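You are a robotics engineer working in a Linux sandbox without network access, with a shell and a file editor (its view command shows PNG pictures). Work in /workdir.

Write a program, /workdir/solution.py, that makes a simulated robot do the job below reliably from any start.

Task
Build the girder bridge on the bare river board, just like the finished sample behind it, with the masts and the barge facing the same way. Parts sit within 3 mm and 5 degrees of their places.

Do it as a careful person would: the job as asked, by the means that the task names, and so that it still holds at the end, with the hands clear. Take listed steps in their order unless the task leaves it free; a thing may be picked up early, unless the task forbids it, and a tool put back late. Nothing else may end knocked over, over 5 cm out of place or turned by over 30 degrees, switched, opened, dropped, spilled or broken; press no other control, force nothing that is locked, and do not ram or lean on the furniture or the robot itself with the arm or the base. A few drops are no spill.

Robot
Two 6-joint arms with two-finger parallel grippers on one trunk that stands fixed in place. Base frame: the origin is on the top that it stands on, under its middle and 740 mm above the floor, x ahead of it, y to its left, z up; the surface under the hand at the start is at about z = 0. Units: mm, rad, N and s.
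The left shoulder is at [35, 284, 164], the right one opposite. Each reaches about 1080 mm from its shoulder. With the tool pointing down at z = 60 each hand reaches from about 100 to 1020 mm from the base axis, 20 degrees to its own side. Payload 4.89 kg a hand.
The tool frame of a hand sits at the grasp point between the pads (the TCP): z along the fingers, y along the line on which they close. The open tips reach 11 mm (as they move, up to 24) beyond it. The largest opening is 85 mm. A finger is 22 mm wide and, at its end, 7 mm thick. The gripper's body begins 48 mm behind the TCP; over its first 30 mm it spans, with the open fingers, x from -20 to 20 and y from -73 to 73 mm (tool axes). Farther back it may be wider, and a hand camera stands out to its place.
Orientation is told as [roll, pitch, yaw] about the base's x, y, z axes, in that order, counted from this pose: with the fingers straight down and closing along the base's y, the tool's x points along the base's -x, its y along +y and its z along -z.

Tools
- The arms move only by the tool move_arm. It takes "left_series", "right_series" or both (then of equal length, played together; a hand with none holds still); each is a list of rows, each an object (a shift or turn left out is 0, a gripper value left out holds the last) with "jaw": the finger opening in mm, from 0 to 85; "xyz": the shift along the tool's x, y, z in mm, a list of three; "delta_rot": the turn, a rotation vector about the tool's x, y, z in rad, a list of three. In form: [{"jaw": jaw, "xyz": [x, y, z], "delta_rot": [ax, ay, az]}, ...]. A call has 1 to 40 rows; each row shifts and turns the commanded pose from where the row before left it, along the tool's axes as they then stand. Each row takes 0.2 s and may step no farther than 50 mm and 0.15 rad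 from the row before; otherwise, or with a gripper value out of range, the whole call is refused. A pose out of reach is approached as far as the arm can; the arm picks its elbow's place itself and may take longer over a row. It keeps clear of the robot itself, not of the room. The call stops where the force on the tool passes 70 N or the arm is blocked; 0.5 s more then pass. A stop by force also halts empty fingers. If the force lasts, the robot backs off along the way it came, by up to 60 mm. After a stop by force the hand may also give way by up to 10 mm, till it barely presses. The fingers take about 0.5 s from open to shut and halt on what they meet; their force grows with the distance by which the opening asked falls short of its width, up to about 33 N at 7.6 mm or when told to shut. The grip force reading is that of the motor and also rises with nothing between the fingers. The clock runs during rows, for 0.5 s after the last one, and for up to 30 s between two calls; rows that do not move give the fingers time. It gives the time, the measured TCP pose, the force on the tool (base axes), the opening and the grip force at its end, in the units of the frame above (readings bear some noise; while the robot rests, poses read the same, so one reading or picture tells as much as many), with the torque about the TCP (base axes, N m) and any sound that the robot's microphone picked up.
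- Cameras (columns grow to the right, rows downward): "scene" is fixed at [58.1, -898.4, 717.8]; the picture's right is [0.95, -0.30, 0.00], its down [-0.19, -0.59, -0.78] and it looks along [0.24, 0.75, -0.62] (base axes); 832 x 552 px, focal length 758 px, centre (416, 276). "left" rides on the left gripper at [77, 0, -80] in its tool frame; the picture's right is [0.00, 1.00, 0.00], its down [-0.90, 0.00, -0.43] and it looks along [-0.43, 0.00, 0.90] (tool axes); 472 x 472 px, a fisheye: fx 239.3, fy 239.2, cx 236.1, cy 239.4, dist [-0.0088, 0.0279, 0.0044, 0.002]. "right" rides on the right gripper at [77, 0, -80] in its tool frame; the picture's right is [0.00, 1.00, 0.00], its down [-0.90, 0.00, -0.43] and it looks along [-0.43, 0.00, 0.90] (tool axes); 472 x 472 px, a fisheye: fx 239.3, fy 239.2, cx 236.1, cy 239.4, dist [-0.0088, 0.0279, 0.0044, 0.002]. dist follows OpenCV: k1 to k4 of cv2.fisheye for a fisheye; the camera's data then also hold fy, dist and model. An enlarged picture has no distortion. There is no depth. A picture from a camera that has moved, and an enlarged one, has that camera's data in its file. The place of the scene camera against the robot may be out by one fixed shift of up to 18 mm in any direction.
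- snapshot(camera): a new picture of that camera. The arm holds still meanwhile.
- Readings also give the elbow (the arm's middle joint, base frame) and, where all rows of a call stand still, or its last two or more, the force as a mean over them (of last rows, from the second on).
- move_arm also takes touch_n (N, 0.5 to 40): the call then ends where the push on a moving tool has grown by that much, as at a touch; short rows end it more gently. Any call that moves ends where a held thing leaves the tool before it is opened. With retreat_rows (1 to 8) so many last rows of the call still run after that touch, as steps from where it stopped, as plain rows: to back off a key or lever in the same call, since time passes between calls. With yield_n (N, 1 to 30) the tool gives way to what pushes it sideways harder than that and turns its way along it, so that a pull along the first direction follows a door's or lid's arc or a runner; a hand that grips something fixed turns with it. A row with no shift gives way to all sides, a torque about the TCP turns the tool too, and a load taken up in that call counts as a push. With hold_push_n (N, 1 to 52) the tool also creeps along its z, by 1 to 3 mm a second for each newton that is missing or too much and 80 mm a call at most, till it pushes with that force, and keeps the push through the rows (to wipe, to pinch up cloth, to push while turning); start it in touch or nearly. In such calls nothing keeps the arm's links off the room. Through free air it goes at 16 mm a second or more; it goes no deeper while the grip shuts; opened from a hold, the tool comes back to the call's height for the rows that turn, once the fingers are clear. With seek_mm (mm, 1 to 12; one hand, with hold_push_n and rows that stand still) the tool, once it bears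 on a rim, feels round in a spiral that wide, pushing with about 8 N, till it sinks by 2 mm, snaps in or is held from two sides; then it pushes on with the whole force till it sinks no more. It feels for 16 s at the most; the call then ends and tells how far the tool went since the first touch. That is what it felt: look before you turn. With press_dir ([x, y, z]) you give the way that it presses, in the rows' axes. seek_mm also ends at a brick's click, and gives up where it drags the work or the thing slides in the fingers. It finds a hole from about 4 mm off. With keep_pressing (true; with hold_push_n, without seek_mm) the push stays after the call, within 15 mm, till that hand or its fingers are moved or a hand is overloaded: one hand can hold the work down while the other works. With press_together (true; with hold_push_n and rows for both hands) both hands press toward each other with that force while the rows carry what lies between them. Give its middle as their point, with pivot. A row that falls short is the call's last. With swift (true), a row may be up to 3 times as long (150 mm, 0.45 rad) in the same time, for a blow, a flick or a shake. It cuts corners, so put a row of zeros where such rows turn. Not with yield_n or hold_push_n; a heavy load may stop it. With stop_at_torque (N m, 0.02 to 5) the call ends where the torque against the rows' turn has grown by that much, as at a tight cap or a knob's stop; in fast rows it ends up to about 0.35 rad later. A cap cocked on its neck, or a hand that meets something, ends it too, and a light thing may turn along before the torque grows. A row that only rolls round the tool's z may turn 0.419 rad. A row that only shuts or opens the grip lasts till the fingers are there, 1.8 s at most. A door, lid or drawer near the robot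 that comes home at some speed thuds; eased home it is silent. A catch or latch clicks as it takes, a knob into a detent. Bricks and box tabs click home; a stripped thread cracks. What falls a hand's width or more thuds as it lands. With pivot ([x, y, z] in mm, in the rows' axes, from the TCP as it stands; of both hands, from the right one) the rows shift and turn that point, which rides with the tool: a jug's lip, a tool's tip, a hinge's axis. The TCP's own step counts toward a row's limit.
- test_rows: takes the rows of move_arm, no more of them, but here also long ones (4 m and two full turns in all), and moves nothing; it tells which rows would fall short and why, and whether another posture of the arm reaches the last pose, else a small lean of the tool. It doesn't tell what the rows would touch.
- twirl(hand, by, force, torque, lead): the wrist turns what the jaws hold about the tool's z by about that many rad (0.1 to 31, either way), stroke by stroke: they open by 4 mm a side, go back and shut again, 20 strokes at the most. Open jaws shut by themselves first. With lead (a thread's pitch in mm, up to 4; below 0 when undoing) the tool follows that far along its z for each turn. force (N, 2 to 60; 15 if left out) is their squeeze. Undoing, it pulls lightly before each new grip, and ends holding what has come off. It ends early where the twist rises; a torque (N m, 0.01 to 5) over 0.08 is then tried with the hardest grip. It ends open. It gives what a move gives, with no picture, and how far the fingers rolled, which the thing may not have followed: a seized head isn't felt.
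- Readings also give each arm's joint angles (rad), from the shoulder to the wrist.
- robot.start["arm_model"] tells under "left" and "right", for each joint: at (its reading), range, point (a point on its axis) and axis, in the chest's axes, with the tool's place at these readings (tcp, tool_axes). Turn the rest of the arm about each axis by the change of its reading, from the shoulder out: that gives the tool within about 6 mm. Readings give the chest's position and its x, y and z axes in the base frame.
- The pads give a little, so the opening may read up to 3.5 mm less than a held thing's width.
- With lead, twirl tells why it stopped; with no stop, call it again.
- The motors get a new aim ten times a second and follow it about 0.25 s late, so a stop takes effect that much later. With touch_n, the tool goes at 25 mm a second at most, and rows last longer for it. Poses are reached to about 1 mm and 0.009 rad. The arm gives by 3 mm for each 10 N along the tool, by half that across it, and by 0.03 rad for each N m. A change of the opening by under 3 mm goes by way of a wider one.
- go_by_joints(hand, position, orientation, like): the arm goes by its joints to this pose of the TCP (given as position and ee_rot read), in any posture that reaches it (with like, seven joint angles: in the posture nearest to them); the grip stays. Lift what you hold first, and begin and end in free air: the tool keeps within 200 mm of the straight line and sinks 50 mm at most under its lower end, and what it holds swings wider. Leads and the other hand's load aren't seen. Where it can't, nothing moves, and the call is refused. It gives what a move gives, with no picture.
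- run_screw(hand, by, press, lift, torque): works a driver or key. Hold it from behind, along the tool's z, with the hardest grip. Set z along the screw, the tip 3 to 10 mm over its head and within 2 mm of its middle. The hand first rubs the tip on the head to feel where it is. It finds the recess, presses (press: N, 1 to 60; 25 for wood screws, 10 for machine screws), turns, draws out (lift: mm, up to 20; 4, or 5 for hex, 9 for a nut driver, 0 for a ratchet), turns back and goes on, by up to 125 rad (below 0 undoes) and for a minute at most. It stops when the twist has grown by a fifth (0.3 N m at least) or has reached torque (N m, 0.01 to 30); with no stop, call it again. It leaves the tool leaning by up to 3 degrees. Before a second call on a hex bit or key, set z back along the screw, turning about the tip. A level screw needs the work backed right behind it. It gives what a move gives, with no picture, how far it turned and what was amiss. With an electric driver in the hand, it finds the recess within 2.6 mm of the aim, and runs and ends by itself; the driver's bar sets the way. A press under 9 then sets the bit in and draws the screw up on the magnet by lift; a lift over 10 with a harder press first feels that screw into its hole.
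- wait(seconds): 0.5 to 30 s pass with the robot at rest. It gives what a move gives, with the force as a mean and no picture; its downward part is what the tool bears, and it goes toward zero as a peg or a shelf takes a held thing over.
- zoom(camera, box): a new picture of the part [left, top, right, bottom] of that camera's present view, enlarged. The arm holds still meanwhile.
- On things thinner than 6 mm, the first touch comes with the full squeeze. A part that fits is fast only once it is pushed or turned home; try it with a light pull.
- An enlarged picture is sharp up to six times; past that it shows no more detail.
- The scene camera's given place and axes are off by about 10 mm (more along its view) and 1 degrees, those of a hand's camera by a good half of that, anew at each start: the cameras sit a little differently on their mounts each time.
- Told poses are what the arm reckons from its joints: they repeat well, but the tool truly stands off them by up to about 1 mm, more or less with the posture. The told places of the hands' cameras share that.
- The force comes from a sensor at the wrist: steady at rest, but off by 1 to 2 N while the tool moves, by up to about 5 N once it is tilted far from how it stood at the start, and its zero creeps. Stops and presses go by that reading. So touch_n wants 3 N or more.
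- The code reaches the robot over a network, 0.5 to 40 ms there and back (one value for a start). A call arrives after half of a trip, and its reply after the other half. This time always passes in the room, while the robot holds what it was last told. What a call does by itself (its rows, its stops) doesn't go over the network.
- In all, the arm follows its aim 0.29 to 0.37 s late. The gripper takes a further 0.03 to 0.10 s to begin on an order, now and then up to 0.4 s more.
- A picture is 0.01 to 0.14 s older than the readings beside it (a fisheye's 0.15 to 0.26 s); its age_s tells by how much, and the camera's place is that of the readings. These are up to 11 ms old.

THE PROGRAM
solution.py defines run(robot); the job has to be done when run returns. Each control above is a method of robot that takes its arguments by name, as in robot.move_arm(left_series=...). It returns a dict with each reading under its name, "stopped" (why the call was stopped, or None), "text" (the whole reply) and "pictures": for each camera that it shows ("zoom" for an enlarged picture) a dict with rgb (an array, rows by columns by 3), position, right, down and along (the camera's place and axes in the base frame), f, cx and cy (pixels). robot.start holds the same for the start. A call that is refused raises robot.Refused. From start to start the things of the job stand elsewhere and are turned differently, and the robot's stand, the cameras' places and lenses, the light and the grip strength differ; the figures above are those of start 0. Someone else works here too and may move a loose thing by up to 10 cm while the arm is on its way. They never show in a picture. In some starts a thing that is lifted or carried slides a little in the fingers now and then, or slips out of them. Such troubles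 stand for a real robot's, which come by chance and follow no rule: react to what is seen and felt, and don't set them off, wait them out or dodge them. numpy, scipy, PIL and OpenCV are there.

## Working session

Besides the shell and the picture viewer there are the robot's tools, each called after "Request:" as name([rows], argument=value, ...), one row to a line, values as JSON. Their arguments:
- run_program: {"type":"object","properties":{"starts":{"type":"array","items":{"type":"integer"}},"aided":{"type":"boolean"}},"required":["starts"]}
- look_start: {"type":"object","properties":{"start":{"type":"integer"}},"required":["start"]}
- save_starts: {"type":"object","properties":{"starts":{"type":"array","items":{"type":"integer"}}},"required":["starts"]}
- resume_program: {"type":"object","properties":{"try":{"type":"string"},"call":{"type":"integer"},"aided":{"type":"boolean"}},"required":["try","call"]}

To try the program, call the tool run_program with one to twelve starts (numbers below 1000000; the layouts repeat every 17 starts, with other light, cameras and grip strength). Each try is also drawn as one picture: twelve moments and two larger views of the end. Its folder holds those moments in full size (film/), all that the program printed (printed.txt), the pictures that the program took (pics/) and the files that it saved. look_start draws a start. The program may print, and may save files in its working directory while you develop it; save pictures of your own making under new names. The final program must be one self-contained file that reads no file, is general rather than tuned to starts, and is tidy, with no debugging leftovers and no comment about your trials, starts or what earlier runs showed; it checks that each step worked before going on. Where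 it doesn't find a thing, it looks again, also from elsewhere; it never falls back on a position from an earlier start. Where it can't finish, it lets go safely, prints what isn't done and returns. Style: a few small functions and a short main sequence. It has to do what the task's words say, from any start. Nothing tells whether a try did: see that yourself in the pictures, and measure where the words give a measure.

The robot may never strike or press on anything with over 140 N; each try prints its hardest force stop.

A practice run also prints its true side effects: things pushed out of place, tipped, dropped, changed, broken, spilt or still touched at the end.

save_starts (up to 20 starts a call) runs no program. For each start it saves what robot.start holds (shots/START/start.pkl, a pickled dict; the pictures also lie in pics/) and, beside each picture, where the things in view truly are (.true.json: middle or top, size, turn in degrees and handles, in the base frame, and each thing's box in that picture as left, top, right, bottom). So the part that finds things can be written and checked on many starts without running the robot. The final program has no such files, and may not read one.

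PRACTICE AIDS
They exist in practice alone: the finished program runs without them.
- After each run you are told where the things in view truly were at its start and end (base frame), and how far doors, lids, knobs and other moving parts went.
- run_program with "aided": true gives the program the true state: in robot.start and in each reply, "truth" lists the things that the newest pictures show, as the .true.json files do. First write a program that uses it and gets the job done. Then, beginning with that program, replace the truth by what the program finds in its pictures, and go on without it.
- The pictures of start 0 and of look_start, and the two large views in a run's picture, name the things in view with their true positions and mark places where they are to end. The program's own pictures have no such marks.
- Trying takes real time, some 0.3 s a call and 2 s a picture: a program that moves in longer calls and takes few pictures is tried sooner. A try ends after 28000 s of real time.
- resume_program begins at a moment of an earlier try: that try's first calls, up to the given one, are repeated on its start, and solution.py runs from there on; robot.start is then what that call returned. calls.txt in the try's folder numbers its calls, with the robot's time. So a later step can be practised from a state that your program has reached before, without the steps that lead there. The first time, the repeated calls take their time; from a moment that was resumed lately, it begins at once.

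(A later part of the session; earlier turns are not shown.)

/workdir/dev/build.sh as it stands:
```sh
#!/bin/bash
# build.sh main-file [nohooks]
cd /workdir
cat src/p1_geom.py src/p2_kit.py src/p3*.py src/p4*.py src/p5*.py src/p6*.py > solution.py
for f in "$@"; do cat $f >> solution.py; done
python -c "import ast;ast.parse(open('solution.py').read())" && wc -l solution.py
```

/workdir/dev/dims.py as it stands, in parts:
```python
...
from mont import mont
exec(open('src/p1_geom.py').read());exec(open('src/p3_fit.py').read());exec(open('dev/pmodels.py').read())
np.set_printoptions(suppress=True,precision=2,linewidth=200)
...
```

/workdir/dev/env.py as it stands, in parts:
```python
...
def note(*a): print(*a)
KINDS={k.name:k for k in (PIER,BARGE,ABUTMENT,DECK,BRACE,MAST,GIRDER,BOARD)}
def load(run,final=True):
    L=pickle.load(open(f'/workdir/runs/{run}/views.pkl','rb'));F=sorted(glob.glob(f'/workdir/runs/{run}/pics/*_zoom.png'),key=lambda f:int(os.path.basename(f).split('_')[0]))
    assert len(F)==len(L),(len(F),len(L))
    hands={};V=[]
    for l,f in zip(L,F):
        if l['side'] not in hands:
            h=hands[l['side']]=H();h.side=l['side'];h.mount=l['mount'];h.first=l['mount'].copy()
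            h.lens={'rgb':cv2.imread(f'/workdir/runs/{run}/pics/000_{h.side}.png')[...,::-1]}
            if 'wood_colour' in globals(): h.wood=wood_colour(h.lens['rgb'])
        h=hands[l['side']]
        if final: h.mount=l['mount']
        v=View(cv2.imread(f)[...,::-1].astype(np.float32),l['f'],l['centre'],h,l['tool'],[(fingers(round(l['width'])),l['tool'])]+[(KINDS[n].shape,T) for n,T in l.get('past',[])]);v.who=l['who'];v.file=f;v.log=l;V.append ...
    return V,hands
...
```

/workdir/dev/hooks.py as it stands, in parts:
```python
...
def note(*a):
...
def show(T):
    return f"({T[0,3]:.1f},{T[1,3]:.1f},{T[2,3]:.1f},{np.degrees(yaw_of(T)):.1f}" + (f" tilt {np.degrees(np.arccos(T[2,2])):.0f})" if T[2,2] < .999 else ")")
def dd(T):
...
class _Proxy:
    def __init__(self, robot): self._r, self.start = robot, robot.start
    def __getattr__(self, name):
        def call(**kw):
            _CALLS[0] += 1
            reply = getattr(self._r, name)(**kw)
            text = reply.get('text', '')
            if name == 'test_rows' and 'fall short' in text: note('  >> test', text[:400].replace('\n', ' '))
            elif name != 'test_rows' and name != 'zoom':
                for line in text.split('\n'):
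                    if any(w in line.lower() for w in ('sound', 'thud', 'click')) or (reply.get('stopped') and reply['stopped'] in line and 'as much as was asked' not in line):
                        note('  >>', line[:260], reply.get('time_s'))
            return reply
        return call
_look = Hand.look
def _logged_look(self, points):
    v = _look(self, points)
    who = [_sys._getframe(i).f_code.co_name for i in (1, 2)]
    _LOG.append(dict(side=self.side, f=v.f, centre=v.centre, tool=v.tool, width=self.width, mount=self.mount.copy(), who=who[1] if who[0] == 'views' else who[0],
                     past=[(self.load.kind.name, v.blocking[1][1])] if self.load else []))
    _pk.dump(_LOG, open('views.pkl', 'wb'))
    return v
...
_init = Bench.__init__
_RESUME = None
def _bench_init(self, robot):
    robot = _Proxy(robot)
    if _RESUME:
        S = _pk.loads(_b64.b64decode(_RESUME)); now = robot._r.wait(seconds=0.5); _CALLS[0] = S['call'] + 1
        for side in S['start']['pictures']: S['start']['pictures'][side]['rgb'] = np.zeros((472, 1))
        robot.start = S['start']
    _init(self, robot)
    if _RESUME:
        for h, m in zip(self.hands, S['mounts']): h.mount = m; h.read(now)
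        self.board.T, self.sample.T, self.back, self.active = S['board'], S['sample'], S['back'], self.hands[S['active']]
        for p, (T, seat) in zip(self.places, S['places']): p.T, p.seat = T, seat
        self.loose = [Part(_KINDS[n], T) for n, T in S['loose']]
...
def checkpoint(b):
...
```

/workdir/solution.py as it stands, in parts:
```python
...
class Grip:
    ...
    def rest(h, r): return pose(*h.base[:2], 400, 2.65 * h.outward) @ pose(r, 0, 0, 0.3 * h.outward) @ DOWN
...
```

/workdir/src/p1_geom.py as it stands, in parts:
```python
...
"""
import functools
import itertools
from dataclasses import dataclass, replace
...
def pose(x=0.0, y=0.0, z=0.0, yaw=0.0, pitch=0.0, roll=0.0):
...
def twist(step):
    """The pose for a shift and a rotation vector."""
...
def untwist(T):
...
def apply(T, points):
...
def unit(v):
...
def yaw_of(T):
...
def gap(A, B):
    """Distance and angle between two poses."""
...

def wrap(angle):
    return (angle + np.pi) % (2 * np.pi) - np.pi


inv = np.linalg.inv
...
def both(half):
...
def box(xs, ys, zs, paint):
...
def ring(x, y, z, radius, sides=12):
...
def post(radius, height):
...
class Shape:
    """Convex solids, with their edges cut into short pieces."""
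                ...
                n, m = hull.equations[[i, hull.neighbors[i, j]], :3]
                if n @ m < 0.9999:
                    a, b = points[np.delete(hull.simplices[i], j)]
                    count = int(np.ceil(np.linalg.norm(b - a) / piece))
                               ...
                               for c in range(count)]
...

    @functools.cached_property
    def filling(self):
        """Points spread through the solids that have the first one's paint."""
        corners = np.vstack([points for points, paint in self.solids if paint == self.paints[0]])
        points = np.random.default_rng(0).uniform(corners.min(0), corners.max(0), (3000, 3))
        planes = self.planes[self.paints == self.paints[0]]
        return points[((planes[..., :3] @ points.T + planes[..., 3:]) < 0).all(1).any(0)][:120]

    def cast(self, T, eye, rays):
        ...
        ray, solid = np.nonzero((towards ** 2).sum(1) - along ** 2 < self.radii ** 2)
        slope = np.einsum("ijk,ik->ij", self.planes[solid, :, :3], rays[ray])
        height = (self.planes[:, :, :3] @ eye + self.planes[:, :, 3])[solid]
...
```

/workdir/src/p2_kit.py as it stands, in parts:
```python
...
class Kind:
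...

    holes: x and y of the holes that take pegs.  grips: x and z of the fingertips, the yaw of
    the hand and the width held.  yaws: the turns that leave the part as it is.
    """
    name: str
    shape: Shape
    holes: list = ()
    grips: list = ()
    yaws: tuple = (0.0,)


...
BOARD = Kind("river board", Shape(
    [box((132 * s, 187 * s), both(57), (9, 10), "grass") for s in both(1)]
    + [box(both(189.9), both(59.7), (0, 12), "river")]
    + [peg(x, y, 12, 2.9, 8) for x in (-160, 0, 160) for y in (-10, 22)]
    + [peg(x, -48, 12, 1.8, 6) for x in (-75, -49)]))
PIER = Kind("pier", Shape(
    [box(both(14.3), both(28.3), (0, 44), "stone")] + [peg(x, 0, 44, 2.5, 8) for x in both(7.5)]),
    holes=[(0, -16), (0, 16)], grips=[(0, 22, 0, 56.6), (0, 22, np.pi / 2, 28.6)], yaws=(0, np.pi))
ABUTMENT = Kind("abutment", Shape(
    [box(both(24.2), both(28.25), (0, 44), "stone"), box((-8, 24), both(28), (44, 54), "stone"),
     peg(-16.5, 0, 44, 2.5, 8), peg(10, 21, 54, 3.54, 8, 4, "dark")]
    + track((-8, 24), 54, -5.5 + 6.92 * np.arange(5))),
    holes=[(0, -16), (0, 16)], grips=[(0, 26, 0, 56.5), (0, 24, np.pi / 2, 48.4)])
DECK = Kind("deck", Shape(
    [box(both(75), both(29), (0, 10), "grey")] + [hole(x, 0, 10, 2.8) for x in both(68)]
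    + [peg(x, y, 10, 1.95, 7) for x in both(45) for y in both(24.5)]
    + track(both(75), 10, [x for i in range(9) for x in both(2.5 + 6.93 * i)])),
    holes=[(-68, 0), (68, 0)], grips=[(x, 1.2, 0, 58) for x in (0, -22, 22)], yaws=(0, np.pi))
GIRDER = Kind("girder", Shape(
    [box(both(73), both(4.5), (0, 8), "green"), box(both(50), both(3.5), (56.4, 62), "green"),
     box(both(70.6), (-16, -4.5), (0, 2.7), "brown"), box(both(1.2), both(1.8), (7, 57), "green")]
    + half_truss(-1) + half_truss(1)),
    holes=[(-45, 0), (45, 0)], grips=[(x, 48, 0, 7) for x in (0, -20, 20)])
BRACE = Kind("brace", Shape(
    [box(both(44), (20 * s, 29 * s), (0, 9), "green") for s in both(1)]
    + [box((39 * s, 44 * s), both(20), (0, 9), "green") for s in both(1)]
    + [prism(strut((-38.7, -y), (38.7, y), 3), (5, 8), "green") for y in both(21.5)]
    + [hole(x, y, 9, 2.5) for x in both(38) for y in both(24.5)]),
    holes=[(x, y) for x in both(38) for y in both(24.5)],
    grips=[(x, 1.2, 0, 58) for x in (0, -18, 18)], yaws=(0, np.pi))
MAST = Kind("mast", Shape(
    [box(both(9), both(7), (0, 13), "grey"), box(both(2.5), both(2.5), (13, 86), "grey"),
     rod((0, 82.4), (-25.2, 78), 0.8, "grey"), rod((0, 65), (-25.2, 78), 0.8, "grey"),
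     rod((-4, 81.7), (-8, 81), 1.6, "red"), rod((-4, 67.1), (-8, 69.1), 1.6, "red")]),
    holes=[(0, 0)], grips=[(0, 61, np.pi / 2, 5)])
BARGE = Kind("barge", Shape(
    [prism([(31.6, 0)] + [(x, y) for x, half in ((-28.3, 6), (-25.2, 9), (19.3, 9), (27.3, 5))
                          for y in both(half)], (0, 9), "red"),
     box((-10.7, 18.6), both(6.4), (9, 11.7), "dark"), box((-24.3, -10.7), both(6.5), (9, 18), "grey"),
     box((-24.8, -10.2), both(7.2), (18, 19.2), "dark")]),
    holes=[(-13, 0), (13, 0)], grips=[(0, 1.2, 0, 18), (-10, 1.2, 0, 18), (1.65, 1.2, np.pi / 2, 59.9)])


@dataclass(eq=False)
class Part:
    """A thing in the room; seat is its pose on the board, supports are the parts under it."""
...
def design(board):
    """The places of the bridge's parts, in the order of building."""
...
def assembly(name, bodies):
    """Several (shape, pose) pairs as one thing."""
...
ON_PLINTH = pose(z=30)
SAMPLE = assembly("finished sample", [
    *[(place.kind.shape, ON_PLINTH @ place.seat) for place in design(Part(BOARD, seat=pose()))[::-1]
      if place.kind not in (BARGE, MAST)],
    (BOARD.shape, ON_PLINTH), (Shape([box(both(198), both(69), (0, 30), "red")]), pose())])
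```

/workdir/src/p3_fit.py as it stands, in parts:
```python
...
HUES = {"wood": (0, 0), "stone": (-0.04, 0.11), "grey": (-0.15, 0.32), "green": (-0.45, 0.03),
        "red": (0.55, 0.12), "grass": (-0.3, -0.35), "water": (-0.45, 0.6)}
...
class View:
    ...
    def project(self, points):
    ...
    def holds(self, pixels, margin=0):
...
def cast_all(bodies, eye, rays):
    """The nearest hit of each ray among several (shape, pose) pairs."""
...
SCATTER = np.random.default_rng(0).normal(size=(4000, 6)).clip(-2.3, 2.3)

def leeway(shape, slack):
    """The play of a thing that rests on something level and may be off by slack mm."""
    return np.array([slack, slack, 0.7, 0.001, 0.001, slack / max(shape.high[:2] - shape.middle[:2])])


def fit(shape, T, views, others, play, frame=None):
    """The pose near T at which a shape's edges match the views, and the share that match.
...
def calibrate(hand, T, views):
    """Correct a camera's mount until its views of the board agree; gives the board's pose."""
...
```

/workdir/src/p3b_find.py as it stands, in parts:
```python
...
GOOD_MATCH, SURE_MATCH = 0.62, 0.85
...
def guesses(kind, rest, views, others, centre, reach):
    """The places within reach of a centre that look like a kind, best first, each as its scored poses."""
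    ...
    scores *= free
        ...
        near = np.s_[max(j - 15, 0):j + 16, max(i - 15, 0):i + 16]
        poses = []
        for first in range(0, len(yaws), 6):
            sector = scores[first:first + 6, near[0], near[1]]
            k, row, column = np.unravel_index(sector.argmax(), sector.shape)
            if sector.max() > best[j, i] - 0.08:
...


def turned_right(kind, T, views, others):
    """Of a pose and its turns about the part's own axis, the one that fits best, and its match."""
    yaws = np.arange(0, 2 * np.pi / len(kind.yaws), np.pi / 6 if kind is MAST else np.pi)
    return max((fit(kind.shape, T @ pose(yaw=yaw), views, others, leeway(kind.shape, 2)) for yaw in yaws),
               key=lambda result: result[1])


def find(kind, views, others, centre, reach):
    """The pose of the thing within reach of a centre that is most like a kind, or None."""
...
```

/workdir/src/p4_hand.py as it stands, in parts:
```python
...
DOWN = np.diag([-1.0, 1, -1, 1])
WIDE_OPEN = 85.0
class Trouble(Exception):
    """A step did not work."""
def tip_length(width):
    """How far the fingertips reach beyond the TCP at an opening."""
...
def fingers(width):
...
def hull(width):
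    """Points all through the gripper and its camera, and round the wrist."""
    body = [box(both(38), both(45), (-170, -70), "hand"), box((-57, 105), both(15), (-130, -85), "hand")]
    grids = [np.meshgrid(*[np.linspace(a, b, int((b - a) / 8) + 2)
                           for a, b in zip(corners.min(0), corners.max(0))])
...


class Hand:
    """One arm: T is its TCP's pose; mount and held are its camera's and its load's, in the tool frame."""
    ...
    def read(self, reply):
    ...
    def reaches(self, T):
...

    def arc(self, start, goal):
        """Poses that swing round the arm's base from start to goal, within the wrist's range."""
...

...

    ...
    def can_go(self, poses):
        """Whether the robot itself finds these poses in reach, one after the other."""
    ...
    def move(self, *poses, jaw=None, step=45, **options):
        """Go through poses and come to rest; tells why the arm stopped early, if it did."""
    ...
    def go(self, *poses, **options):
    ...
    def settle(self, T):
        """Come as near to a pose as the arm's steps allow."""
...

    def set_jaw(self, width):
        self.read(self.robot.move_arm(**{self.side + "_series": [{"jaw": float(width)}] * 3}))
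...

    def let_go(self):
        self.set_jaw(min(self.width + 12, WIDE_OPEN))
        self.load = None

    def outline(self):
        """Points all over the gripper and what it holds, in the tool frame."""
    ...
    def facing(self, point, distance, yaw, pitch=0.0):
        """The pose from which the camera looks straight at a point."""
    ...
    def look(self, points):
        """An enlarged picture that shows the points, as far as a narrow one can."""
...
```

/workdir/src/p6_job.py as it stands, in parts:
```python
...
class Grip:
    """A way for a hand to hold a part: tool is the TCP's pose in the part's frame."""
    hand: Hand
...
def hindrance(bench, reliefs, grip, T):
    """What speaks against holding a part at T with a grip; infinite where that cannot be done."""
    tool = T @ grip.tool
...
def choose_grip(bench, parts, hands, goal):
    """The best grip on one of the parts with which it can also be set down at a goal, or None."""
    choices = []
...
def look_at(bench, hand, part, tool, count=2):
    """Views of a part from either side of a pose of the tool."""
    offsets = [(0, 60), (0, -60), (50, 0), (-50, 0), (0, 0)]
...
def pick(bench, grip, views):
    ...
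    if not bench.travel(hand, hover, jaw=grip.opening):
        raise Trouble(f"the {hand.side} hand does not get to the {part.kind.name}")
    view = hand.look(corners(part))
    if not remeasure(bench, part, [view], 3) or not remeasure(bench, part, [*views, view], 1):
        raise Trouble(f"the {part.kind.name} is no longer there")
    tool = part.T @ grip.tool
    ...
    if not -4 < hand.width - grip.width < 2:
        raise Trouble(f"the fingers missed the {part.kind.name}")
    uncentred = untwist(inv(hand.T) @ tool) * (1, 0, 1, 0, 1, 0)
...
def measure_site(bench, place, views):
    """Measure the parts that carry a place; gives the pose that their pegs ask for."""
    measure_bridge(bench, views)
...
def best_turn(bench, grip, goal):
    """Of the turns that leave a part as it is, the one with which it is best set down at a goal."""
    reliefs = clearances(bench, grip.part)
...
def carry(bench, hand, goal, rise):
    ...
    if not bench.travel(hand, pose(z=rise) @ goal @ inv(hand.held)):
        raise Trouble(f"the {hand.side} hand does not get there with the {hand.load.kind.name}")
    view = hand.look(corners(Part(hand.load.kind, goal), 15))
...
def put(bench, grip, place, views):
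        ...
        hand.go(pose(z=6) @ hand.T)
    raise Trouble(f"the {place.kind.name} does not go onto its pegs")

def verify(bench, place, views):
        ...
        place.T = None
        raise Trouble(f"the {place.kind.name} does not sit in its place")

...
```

View /tmp/a.png

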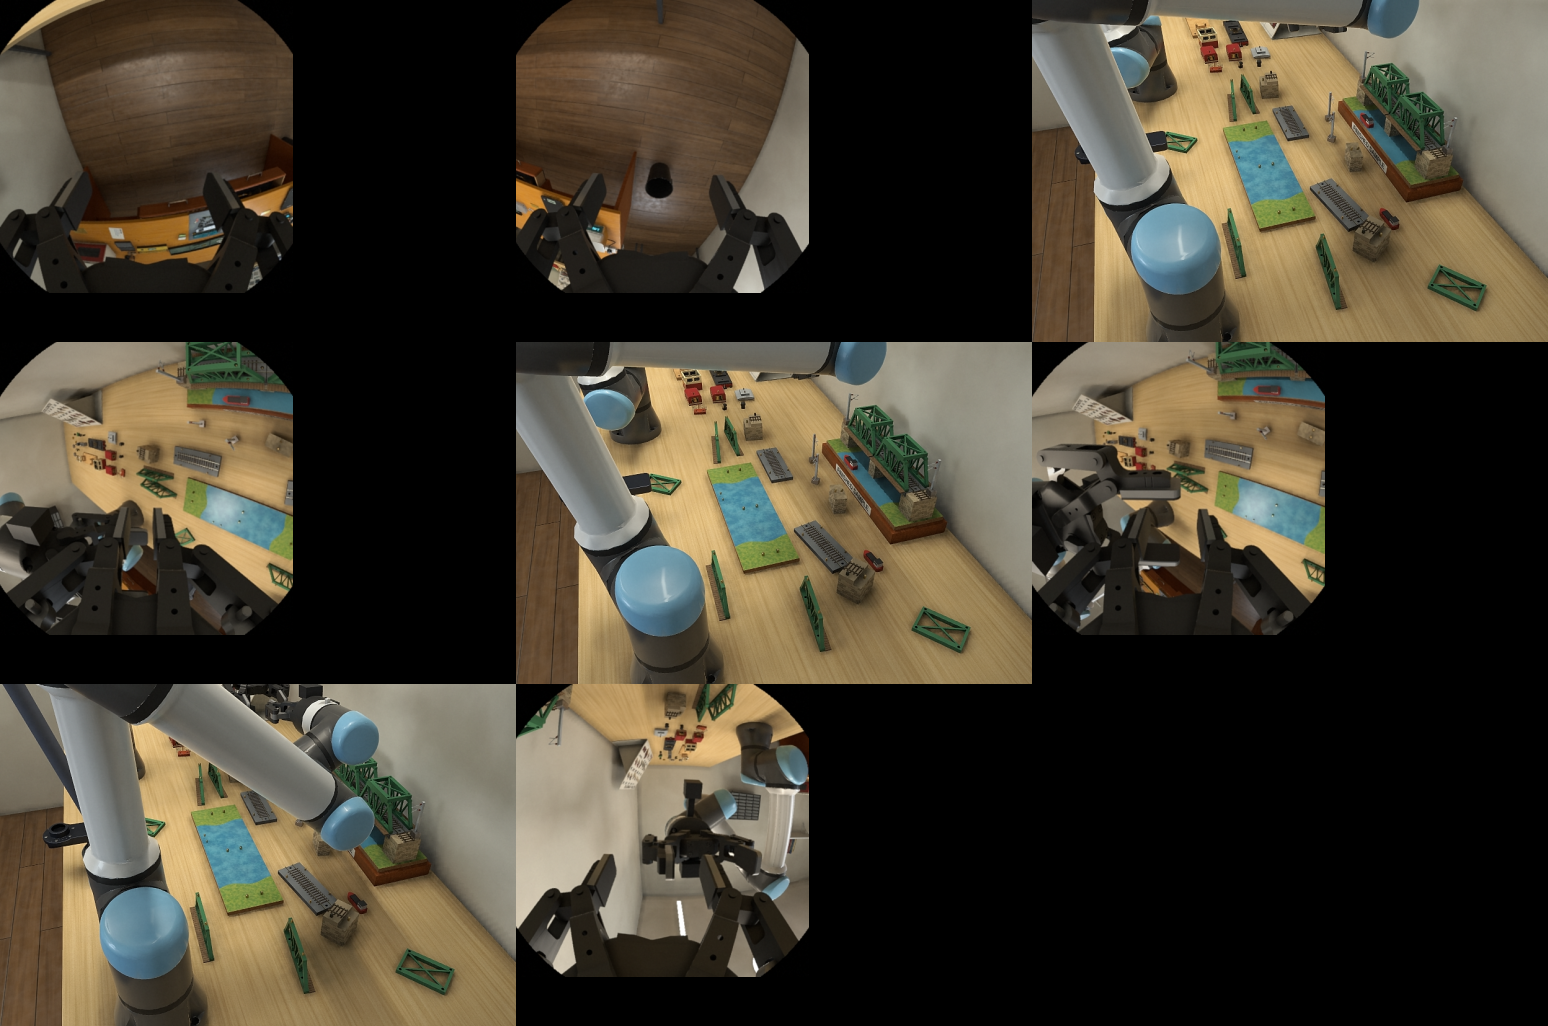

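```bash
cd /workdir; cp -r src /tmp/src_old; python - <<'E'
import re
def sub(f,a,b):
    s=open(f).read(); assert s.count(a)==1,(f,a,s.count(a)); open(f,'w').write(s.replace(a,b))
# geometry
sub('src/p1_geom.py','''def wrap(angle):''','''def tilt_of(T):
    return np.arccos(np.clip(T[2, 2], -1, 1))


def wrap(angle):''')
sub('src/p1_geom.py','''        corners = np.vstack([points for points, paint in self.solids if paint == self.paints[0]])
        points = np.random.default_rng(0).uniform(corners.min(0), corners.max(0), (3000, 3))
        planes = self.planes[self.paints == self.paints[0]]
        return points[((planes[..., :3] @ points.T + planes[..., 3:]) < 0).all(1).any(0)][:120]
''','''        main = self.paints == self.paints[0]
        corners = np.vstack([points for points, _ in itertools.compress(self.solids, main)])
        points = np.random.default_rng(0).uniform(corners.min(0), corners.max(0), (3000, 3))
        return points[self.distances(points, main) < 0][:120]

    def distances(self, points, which=slice(None)):
        """About how far points lie outside the solids."""
        faces = [faces[faces[:, :3].any(1)] for faces in self.planes[which]]
        return np.min([(points @ solid[:, :3].T + solid[:, 3]).max(1) for solid in faces], 0)
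''')
# kit
f='src/p2_kit.py'
sub(f,'''    holes: x and y of the holes that take pegs.  grips: x and z of the fingertips, the yaw of
    the hand and the width held.  yaws: the turns that leave the part as it is.
''','''    holes: x and y of the holes that take pegs.
    grips: from above; x and z of the fingertips, the yaw of the hand and the width held.
    pinches: from any side; a point between two faces, the axis across them and the width held.
    yaws: the turns that leave the part as it is.
''')
sub(f,'''    grips: list = ()
''','''    grips: list = ()
    pinches: list = ()
''')
sub(f,'''grips=[(0, 22, 0, 56.6), (0, 22, np.pi / 2, 28.6)], yaws=(0, np.pi))''','''grips=[(0, 22, 0, 56.6), (0, 22, np.pi / 2, 28.6)],
    pinches=[((0, 0, 22), 1, 56.6), ((0, 0, 22), 0, 28.6)], yaws=(0, np.pi))''')
sub(f,'''(0, 24, np.pi / 2, 48.4)])''','''(0, 24, np.pi / 2, 48.4)],
    pinches=[((0, 0, 26), 1, 56.5), ((0, 0, 24), 0, 48.4)])''')
sub(f,'''grips=[(x, 1.2, 0, 58) for x in (0, -22, 22)], yaws=(0, np.pi))''','''grips=[(x, 1.2, 0, 58) for x in (0, -22, 22)],
    pinches=[((x, 0, 5), 1, 58) for x in (-22, 22, -55, 55)]
    + [((x, y, 5), 2, 10) for x in both(20) for y in both(22)], yaws=(0, np.pi))''')
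sub(f,'''grips=[(x, 48, 0, 7) for x in (0, -20, 20)])''','''grips=[(x, 48, 0, 7) for x in (0, -20, 20)],
    pinches=[((x, 0, z), axis, width) for z, axis, width in ((31, 2, 62), (59, 1, 7)) for x in (-22, 22, 0)])''')
sub(f,'''    grips=[(x, 1.2, 0, 58) for x in (0, -18, 18)], yaws=(0, np.pi))''','''    grips=[(x, 1.2, 0, 58) for x in (0, -18, 18)],
    pinches=[((x, 0, 4.5), 1, 58) for x in both(25)]
    + [((x, y, 4.5), 2, 9) for x in both(20) for y in both(24.5)], yaws=(0, np.pi))''')
sub(f,'''grips=[(0, 61, np.pi / 2, 5)])''','''grips=[(0, 61, np.pi / 2, 5)],
    pinches=[((0, 0, z), axis, 5) for z in (32, 50) for axis in (0, 1)]
    + [((0, 0, 6.5), 0, 18), ((0, 0, 6.5), 1, 14), ((0, 0, 78), 0, 5)])''')
sub(f,'''    holes=[(-13, 0), (13, 0)], grips=[(0, 1.2, 0, 18), (-10, 1.2, 0, 18), (1.65, 1.2, np.pi / 2, 59.9)])''',
'''    holes=[(-13, 0), (13, 0)],
    grips=[(0, 1.2, 0, 18), (-14, 1.2, 0, 18), (11, 1.2, 0, 18), (1.65, 1.2, np.pi / 2, 59.9)],
    pinches=[((-19, 0, 9.6), 2, 19.2), ((13, 0, 5.85), 2, 11.7), ((-19, 0, 4.5), 1, 18), ((13, 0, 4.5), 1, 18),
             ((1.65, 0, 4.5), 0, 59.9)])''')
# fit
f='src/p3_fit.py'
sub(f,'''def leeway(shape, slack):
    """The play of a thing that rests on something level and may be off by slack mm."""
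    return np.array([slack, slack, 0.7, 0.001, 0.001, slack / max(shape.high[:2] - shape.middle[:2])])
''','''def leeway(shape, slack, level=True):
    """The play of a thing that may be off by slack mm: on a level rest, or else in all ways."""
    turn = slack / max((shape.high - shape.middle)[:2 if level else 3])
    return np.array([slack, slack, 0.3, 0.001, 0.001, turn] if level else [slack] * 3 + [turn] * 3)
''')
sub(f,'''    @functools.cached_property
    def hues(self):''','''    def shows(self, part, others):
        """Whether most of a part is in the picture and not behind other things."""
        points, eye = apply(part.T, part.kind.shape.filling), self.T[:3, 3]
        reach = cast_all([*others, *self.blocking], eye, unit(points - eye))[0]
        return np.mean(self.holds(self.project(points), 8) & (reach > np.linalg.norm(points - eye, axis=1))) > 0.75

    @functools.cached_property
    def hues(self):''')
f='src/p3b_find.py'
sub(f,'''def turned_right(kind, T, views, others):
    """Of a pose and its turns about the part's own axis, the one that fits best, and its match."""
    yaws = np.arange(0, 2 * np.pi / len(kind.yaws), np.pi / 6 if kind is MAST else np.pi)
    return max((fit(kind.shape, T @ pose(yaw=yaw), views, others, leeway(kind.shape, 2)) for yaw in yaws),
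               key=lambda result: result[1])
''','''def turned_right(kind, T, views, others, level=True):
    """Of a pose and its turns about the part's own axis, the one that fits best, and its match."""
    yaws = np.arange(0, 2 * np.pi / len(kind.yaws), np.pi / 6 if kind is MAST else np.pi)
    play = leeway(kind.shape, 2, level)
    return max((fit(kind.shape, T @ pose(yaw=yaw), views, others, play) for yaw in yaws),
               key=lambda result: result[1])
''')
# hand
f='src/p4_hand.py'
sub(f,'''    body = [box(both(38), both(45), (-170, -70), "hand"), box((-57, 105), both(15), (-130, -85), "hand")]
''','''    body = [box(both(38), both(45), (-170, -70), "hand"), box((38, 105), both(15), (-130, -72), "hand"),
            box((-57, -38), both(15), (-130, -85), "hand")]
''')
sub(f,'''    def arc(self, start, goal):''','''    def rest(self, radius):
        """A pose behind the table, out of the other arm's way."""
        return pose(*self.base[:2], 400, 2.55 * self.outward) @ pose(radius, 0, 0, 0.3 * self.outward) @ DOWN

    def arc(self, start, goal, step=40):''')
sub(f,'''        poses = []
        for radius, bearing, z, spin, pitch, roll in np.linspace(
                a, b, 2 + int(np.max(abs(b - a) * [0.025, 9, 0.025, 9, 9, 9]))):
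''','''        length = np.linalg.norm((b - a)[:3] * (1, max(a[0], b[0]), 1))
        count = 2 + int(max(length / step, abs(b - a)[3:].max() / 0.11))
        poses = []
        for radius, bearing, z, spin, pitch, roll in np.linspace(a, b, count):
''')
E
cat > src/p3c_fallen.py <<'E'


# ---------------------------------------------------------------- finding a part that has fallen

CELL = 2.0


def new_matter(hues, views, others, low, size):
    """For each cell of a block of space, how surely the views show something new of these hues in it."""
    cells = (low + CELL * np.indices(size).reshape(3, -1).T).astype(np.float32)
    ayes, votes = np.zeros((2, len(cells)), np.float32)
    for view in views:
        eye, coarse = view.T[:3, 3], np.indices(np.add(view.rgb.shape[:2], 3) // 4)
        flat = (4 * coarse[::-1].reshape(2, -1).T + 1.5 - view.centre) / view.f
        rays = unit(np.c_[flat, np.ones(len(flat))]) @ view.T[:3, :3].T
        reach, _, paint = cast_all([*others, *view.blocking], eye, rays)
        free = ndimage.minimum_filter(np.where(np.isin(paint, hues), 0, reach).reshape(coarse.shape[1:]), 3)
        pixels = view.project(cells)
        inside = np.flatnonzero(view.holds(pixels))
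        columns, rows = np.rint(pixels[inside]).astype(int).T
        seen = np.linalg.norm(cells[inside] - eye, axis=1) < free[rows // 4, columns // 4] + 6
        votes[inside] += seen
        ayes[inside] += seen & np.isin(view.hues, [list(HUES).index(hue) for hue in hues])[rows, columns]
    return ((ayes + 0.2) / (votes + 0.5)).reshape(size) ** 2


def likeness(shape, matter, low, poses):
    """For many poses, how well a shape fills the new matter and leaves its surroundings bare."""
    inside = shape.filling[:80]
    shell = inside + 14 * unit(SCATTER[:len(inside), :3]) * SCATTER[:len(inside), 3:4].clip(-1, 1)
    shell = np.vstack([shell, shape.middle + (inside - shape.middle) * 1.5])
    shell = shell[shape.distances(shell) > 3]
    points = poses[:, :3, :3] @ np.vstack([inside, shell]).T + poses[:, :3, 3:] - low[:, None]
    values = ndimage.map_coordinates(matter, points.transpose(1, 0, 2) / CELL, order=0)
    return values[:, :len(inside)].mean(1) - 0.5 * values[:, len(inside):].mean(1)


def climb(shape, matter, low, poses, stride):
    """Improve each of many poses by ever smaller random steps; gives them, best first, with their scores."""
    chance, pivot = np.random.default_rng(0), pose(*shape.filling.mean(0))
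    scores = likeness(shape, matter, low, poses)
    for size in np.geomspace(stride, 0.7, 150):
        steps = chance.normal(size=(len(poses), 6)) * leeway(shape, size, level=False)
        steps *= chance.random(steps.shape) < 0.5
        moves = np.tile(np.eye(4), (len(poses), 1, 1))
        moves[:, :3, :3], moves[:, :3, 3] = Rotation.from_rotvec(steps[:, 3:]).as_matrix(), steps[:, :3]
        trials = poses @ pivot @ moves @ inv(pivot)
        gains = likeness(shape, matter, low, trials) - scores
        poses, scores = np.where(gains[:, None, None] > 0, trials, poses), scores + gains.clip(0)
    order = np.argsort(-scores)
    return poses[order], scores[order]


def locate(kind, views, others, centre, reach):
    """The pose of a part of a kind within reach of a centre, however it lies, or None."""
    shape, low, chance = kind.shape, np.r_[centre[:2] - reach, 0], np.random.default_rng(0)
    hues = ["red", "grey"] if kind is BARGE else [shape.paints[0]]
    matter = new_matter(hues, views, others, low, (int(2 * reach / CELL),) * 2 + (85,))
    cells = low + CELL * np.argwhere(matter > 0.5)
    if not len(cells):
        return None
    matter = (matter + ndimage.gaussian_filter(matter, 1.5)) / 2
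    poses = np.tile(np.eye(4), (20000, 1, 1))
    poses[:, :3, :3] = Rotation.random(len(poses), random_state=0).as_matrix()
    poses[:, :3, 3] = chance.choice(cells, len(poses)) - np.einsum(
        "ijk,ik->ij", poses[:, :3, :3], chance.choice(shape.filling, len(poses)))
    poses = poses[np.argsort(-likeness(shape, matter, low, poses))[:400]]
    rough, pivot = climb(shape, matter, low, poses, 10)[0][0], pose(*shape.filling.mean(0))
    turns = np.array([twist(np.r_[0, 0, 0, turn]) for turn in Rotation.create_group("O").as_rotvec()])
    poses, scores = climb(shape, matter, low, rough @ pivot @ turns @ inv(pivot), 3)
    fits = [fit(shape, T, views, others, leeway(shape, 2.5, level=False)) for T in poses[:8]]
    T = fits[np.argmax([match + score / 2 for (_, match), score in zip(fits, scores)])][0]
    T, match = turned_right(kind, T, views, others, level=False)
    note("  locate", kind.name, show(T), match, scores[:8], np.array([m for _, m in fits]))
    return T if match > GOOD_MATCH else None
E
cat > src/p5_bench.py <<'E'


# ---------------------------------------------------------------- the bench

FOOT = Shape([post(62, 230), post(78, 30)], piece=100)
TRUNK = Shape([post(70, 130)], piece=100)
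CRUISE, CLEARANCE = 100, 15


class Relief:
    """How high things stand over the table, each made wider by a margin."""

    def __init__(self, bodies, margin):
        heights = np.zeros((1500, 1000), np.float32)
        solids = [apply(T, points) for shape, T in bodies for points, _ in shape.solids]
        for points in sorted(solids, key=lambda points: points[:, 2].max()):
            cv2.fillConvexPoly(heights, cv2.convexHull(self.cells(points)), points[:, 2].max())
        self.heights = cv2.dilate(heights, cv2.getStructuringElement(cv2.MORPH_ELLIPSE, (margin | 1,) * 2))

    @staticmethod
    def cells(points):
        return np.rint(points[:, :2] / 2 + (400, 750)).astype(np.int32).clip(0, (999, 1499))

    def rise(self, points):
        """How far points have to go up to be clear."""
        return (self.heights[tuple(self.cells(points).T[::-1])] - points[:, 2]).max()


class Bench:
    """The table: what is known to stand on it, and the ways of the hands over it.

    A part is in one of the places, or loose, or lost; nothing may reach past x = back.
    """

    def __init__(self, robot):
        self.hands = [Hand(robot, side) for side in ("left", "right")]
        self.board, self.sample = Part(BOARD, seat=pose()), Part(SAMPLE)
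        self.places, self.loose, self.lost = design(self.board), [], []
        self.active, self.back = self.hands[0], 580
        self.setbacks, self.chance = 0, np.random.default_rng(0)

    @property
    def built(self):
        return [place for place in self.places if place.T is not None]

    def bodies(self, *skip):
        parts = [self.board, self.sample, *self.places, *self.loose]
        return ([(part.kind.shape, part.T) for part in parts if part.T is not None and part not in skip]
                + [(FOOT, pose(*hand.base[:2])) for hand in self.hands] + [(TRUNK, pose())])

    def seated(self, place, T):
        distance, angle = gap(self.board.T @ place.seat, T)
        return distance < 2.5 and angle < 0.07

    def admit(self, kind, T):
        """Note a part that was seen at a pose."""
        for place, yaw in itertools.product(self.places, kind.yaws):
            if place.kind is kind and place.T is None and self.seated(place, T @ pose(yaw=yaw)):
                place.T = T @ pose(yaw=yaw)
                return
        on_table = tilt_of(T) < 0.06 and T[2, 3] < 2
        self.loose.append(Part(kind, pose(*T[:2, 3], 0, yaw_of(T)) if on_table else T))

    def lose(self, part):
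        """Note that a part is not where it was."""
        note("  lost", part.kind.name, show(part.T))
        self.lost.append(Part(part.kind, part.T))
        if part in self.loose:
            self.loose.remove(part)
        part.T = None

    def spots(self, step):
        """Points on the part of the table that the hands work over."""
        x, y = self.board.T[:2, 3]
        return np.array([(u, v, 0) for u in np.arange(130, x + 220, step) for v in y + np.arange(-400, 401, step)])

    def above(self, hand, poses):
        """The lowest height at which a hand can pass through poses, well clear of everything."""
        relief, outline = Relief(self.bodies(), 24), hand.outline()
        clouds = [apply(T, outline) for T in poses]
        return max(T[2, 3] + max(relief.rise(cloud) + CLEARANCE, CRUISE - cloud[:, 2].min())
                   for T, cloud in zip(poses, clouds))

    def high_routes(self, hand, goal):
        """Ways up, across and down to a goal."""
        way, outline = hand.arc(hand.T, goal), hand.outline()
        for T in way[1:]:
            T[0, 3] -= max(0, apply(T, outline)[:, 0].max() - self.back)
        clear = self.above(hand, way)
        return [[pose(z=max(level - T[2, 3], 0)) @ T for T in way] + [goal]
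                for level in (max(clear, hand.T[2, 3], goal[2, 3]), clear)]

    def low_routes(self, hand, goal):
        """Ways that keep a load just clear of what it passes, the shortest and lowest first."""
        relief, outline = Relief(self.bodies(), 10), hand.outline()
        direct = hand.arc(hand.T, goal, 14)
        middle, routes = direct[len(direct) // 2], []
        vias = [pose(*(spot - middle[:3, 3])[:2]) @ middle for spot in self.spots(70)]
        for via in [middle] + [via for via in vias if gap(via, middle)[0] < 280 and hand.reaches(via)]:
            way = hand.arc(hand.T, via, 14) + hand.arc(via, goal, 14)[1:]
            clouds = [apply(T, outline) for T in way]
            if max(cloud[:, 0].max() for cloud in clouds) < self.back + 10:
                needed = [T[2, 3] + relief.rise(cloud) + CLEARANCE for T, cloud in zip(way, clouds)]
                lifts = ndimage.maximum_filter1d(needed, 3) - [T[2, 3] for T in way]
                heights = lifts + [cloud[:, 2].min() for cloud in clouds]
                routes.append(((heights + 15).sum(), [pose(z=lift) @ T for lift, T in zip(lifts, way)] + [goal]))
        return [route for _, route in sorted(routes, key=lambda rated: rated[0])[:3]]

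    def steer(self, hand, goal, jaw=None):
        """Bring a hand to a pose; tells whether there was a way."""
        if gap(hand.T, hand.rest(620))[0] < 20:
            hand.go(hand.rest(400))
        for route in (self.low_routes(hand, goal) if hand.load else []) + self.high_routes(hand, goal):
            if hand.can_go(route):
                hand.go(*route, jaw=jaw, step=16 if hand.load else 45)
                return True
        return False

    def park(self, hand):
        if gap(hand.T, hand.rest(620))[0] > 20:
            if not self.steer(hand, hand.rest(400)):
                raise Trouble(f"the {hand.side} arm does not get out of the way")
            hand.go(hand.rest(620))

    def other(self, hand):
        return self.hands[hand is self.hands[0]]

    def nearest(self, point):
        """The hand to send to a point; the one at work is preferred."""
        return min(self.hands, key=lambda hand: np.linalg.norm(point - hand.base) - 300 * (hand is self.active))

    def travel(self, hand, goal, jaw=None):
        """Give a hand the table to itself and bring it to a pose; tells whether it could."""
        if not hand.reaches(goal) or apply(goal, hand.outline())[:, 0].max() > self.back:
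            return False
        self.park(self.other(hand))
        self.active = hand
        return self.steer(hand, goal, jaw)

    def views(self, hand, vantages, points, count):
        """Views of points from so many of the vantages, each raised till it is clear."""
        views = []
        for T in vantages:
            if len(views) < count and self.travel(hand, pose(z=max(self.above(hand, [T]) - T[2, 3], 0)) @ T):
                views.append(hand.look(points))
        return views

    def views_round(self, aim, half, stances, count):
        """Views of the surroundings of a point from so many stances: distance, yaw and pitch."""
        first, views = self.nearest(aim), []
        for hand in (first, self.other(first)):
            if 2 * len(views) < count:
                vantages = [hand.facing(aim, *stance) for stance in stances]
                views += self.views(hand, vantages, around(aim, half), count - len(views))
        return views
E
cat > src/p6_survey.py <<'E'


# ---------------------------------------------------------------- getting to know the table

ALL_ROUND = [(330, yaw, pitch) for yaw, pitch in
             ((0, 0.43), (0, -0.2), (1.2, -0.1), (2.3, -0.1), (-1.2, -0.1), (-2.3, -0.1), (3, 0.1),
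              (0.6, 0.1), (-0.6, 0.1), (0, 0.8))]


def around(point, half):
    return point + box(both(half), both(half), (0, 1), "")[0]


def corners(part, margin=8):
    shape = part.kind.shape
    return apply(part.T, box(*np.transpose([shape.low - margin, shape.high + margin]), "")[0])


def standing(part):
    return tilt_of(part.T) < 0.02 and part.T[2, 3] < 2


def find_board(bench, turn):
    views = []
    for hand in bench.hands:
        for y in hand.outward * np.array([600, 200]):
            views += bench.views(hand, [pose(400, y, 400, turn, 0.3) @ DOWN], around((350, y, 0), 330), 1)
    for poses in guesses(BOARD, pose(), views, bench.bodies(bench.board), (400, 0), (300, 900)):
        return poses[0][1]
    raise Trouble("the river board is not found")


def tune_camera(bench, hand):
    """Calibrate a hand's camera on the board, and tell the board's two ends apart."""
    board, views = bench.board, []
    for along, *stance in ((-110, 220, 0, 0), (110, 220, 0, 0), (90, 260, 1.3, 0), (-90, 260, 1.3, 0),
                           (0, 330, 0, 0.4), (-90, 260, -1.3, 0), (90, 260, -1.3, 0), (110, 320, -0.6, -0.25),
                           (-110, 320, -0.6, -0.25), (-110, 320, 0.6, -0.25), (110, 320, 0.6, -0.25)):
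        aim = apply(board.T, (along, 0, 0))
        views += bench.views(hand, [hand.facing(aim, *stance)], around(aim, 120), 1)
    if len(views) < 3:
        raise Trouble(f"the {hand.side} camera does not get to see the board")
    for _ in range(2):
        board.T = calibrate(hand, board.T, views)
        board.T, match = max((fit(BOARD.shape, board.T @ pose(yaw=yaw), views, [], leeway(BOARD.shape, 1))
                              for yaw in (0, np.pi)), key=lambda result: result[1])
    note("tuned", hand.side, len(views), show(board.T), match)
    if match < GOOD_MATCH:
        raise Trouble(f"the {hand.side} camera does not make out the board")


def read_sample(bench, turn):
    """Find the sample, and turn the places of the masts and the barge as it shows them."""
    behind, sample, views = bench.board.T[:3, 3] + (330, 0, 60), bench.sample, []
    for aim in behind + np.outer(both(100), (0, 1, 0)):
        views += bench.views_round(aim, 170, [(420, turn, -0.2), (420, turn, -0.45)], 1)
    sample.T = find(SAMPLE, views, bench.bodies(sample), behind, 150)
    if sample.T is None:
        raise Trouble("the finished sample is not found")
    bench.back = corners(sample, 0)[:, 0].max() - 5
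    for place in bench.places:
        if place.kind in (BARGE, MAST):
            shape, shown = place.kind.shape, sample.T @ ON_PLINTH @ place.seat
            stances = [(280, turn + yaw, -0.3) for yaw in (-0.4, 0.4, 0)]
            views = bench.views_round(apply(shown, shape.middle), 70, stances, 2)
            yaws = np.arange(0, 2 * np.pi, np.pi if place.kind is BARGE else np.pi / 2)
            matches = [fit(shape, shown @ pose(yaw=yaw), views, bench.bodies(), leeway(shape, 1))[1]
                       for yaw in yaws]
            note("sample", place.kind.name, np.array(matches))
            if max(matches) < GOOD_MATCH:
                raise Trouble(f"the sample's {place.kind.name} is not made out")
            place.seat = place.seat @ pose(yaw=yaws[np.argmax(matches - 0.1 * (yaws > 0))])


def remeasure(bench, part, views, slack):
    """Correct a part's pose from views; tells whether they show it there."""
    play = leeway(part.kind.shape, slack, level=tilt_of(part.T) < 0.02)
    T, match = fit(part.kind.shape, part.T, views, bench.bodies(part), play)
    note("  remeasure", part.kind.name, show(T), match)
    if match > GOOD_MATCH:
        part.T = T
    return match > GOOD_MATCH


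def measure_bridge(bench, views, reach=0):
    """Correct the poses of the board and all on it; with a reach, it is sought if it has moved."""
    parts = [bench.board, *bench.built]
    back, others = inv(bench.board.T), bench.bodies(*parts)
    bridge = assembly("bridge", [(part.kind.shape, back @ part.T) for part in parts])
    T, match = fit(bridge.shape, bench.board.T, views, others, leeway(bridge.shape, 3))
    note("  bridge", show(T), match)
    if match < GOOD_MATCH:
        T = find(bridge, views, others, bench.board.T[:3, 3], reach) if reach else None
    if T is None:
        raise Trouble("the river board is not where it was")
    for part in parts:
        part.T = T @ back @ part.T


def check(bench, parts, views):
    """Of the parts that the views should show, note those that are not there as lost."""
    for part in list(parts):
        others, shape = bench.bodies(part), part.kind.shape
        showing = [view for view in views if view.shows(part, others)]
        if showing:
            T, match = fit(shape, part.T, showing, others, leeway(shape, 1.5))
            note("  check", part.kind.name, len(showing), match, dd(inv(part.T) @ T)[[0, 1, 2, 5]])
            if match < 0.55 or gap(T, part.T)[0] > 4 or part in bench.places and not bench.seated(part, T):
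                bench.lose(part)


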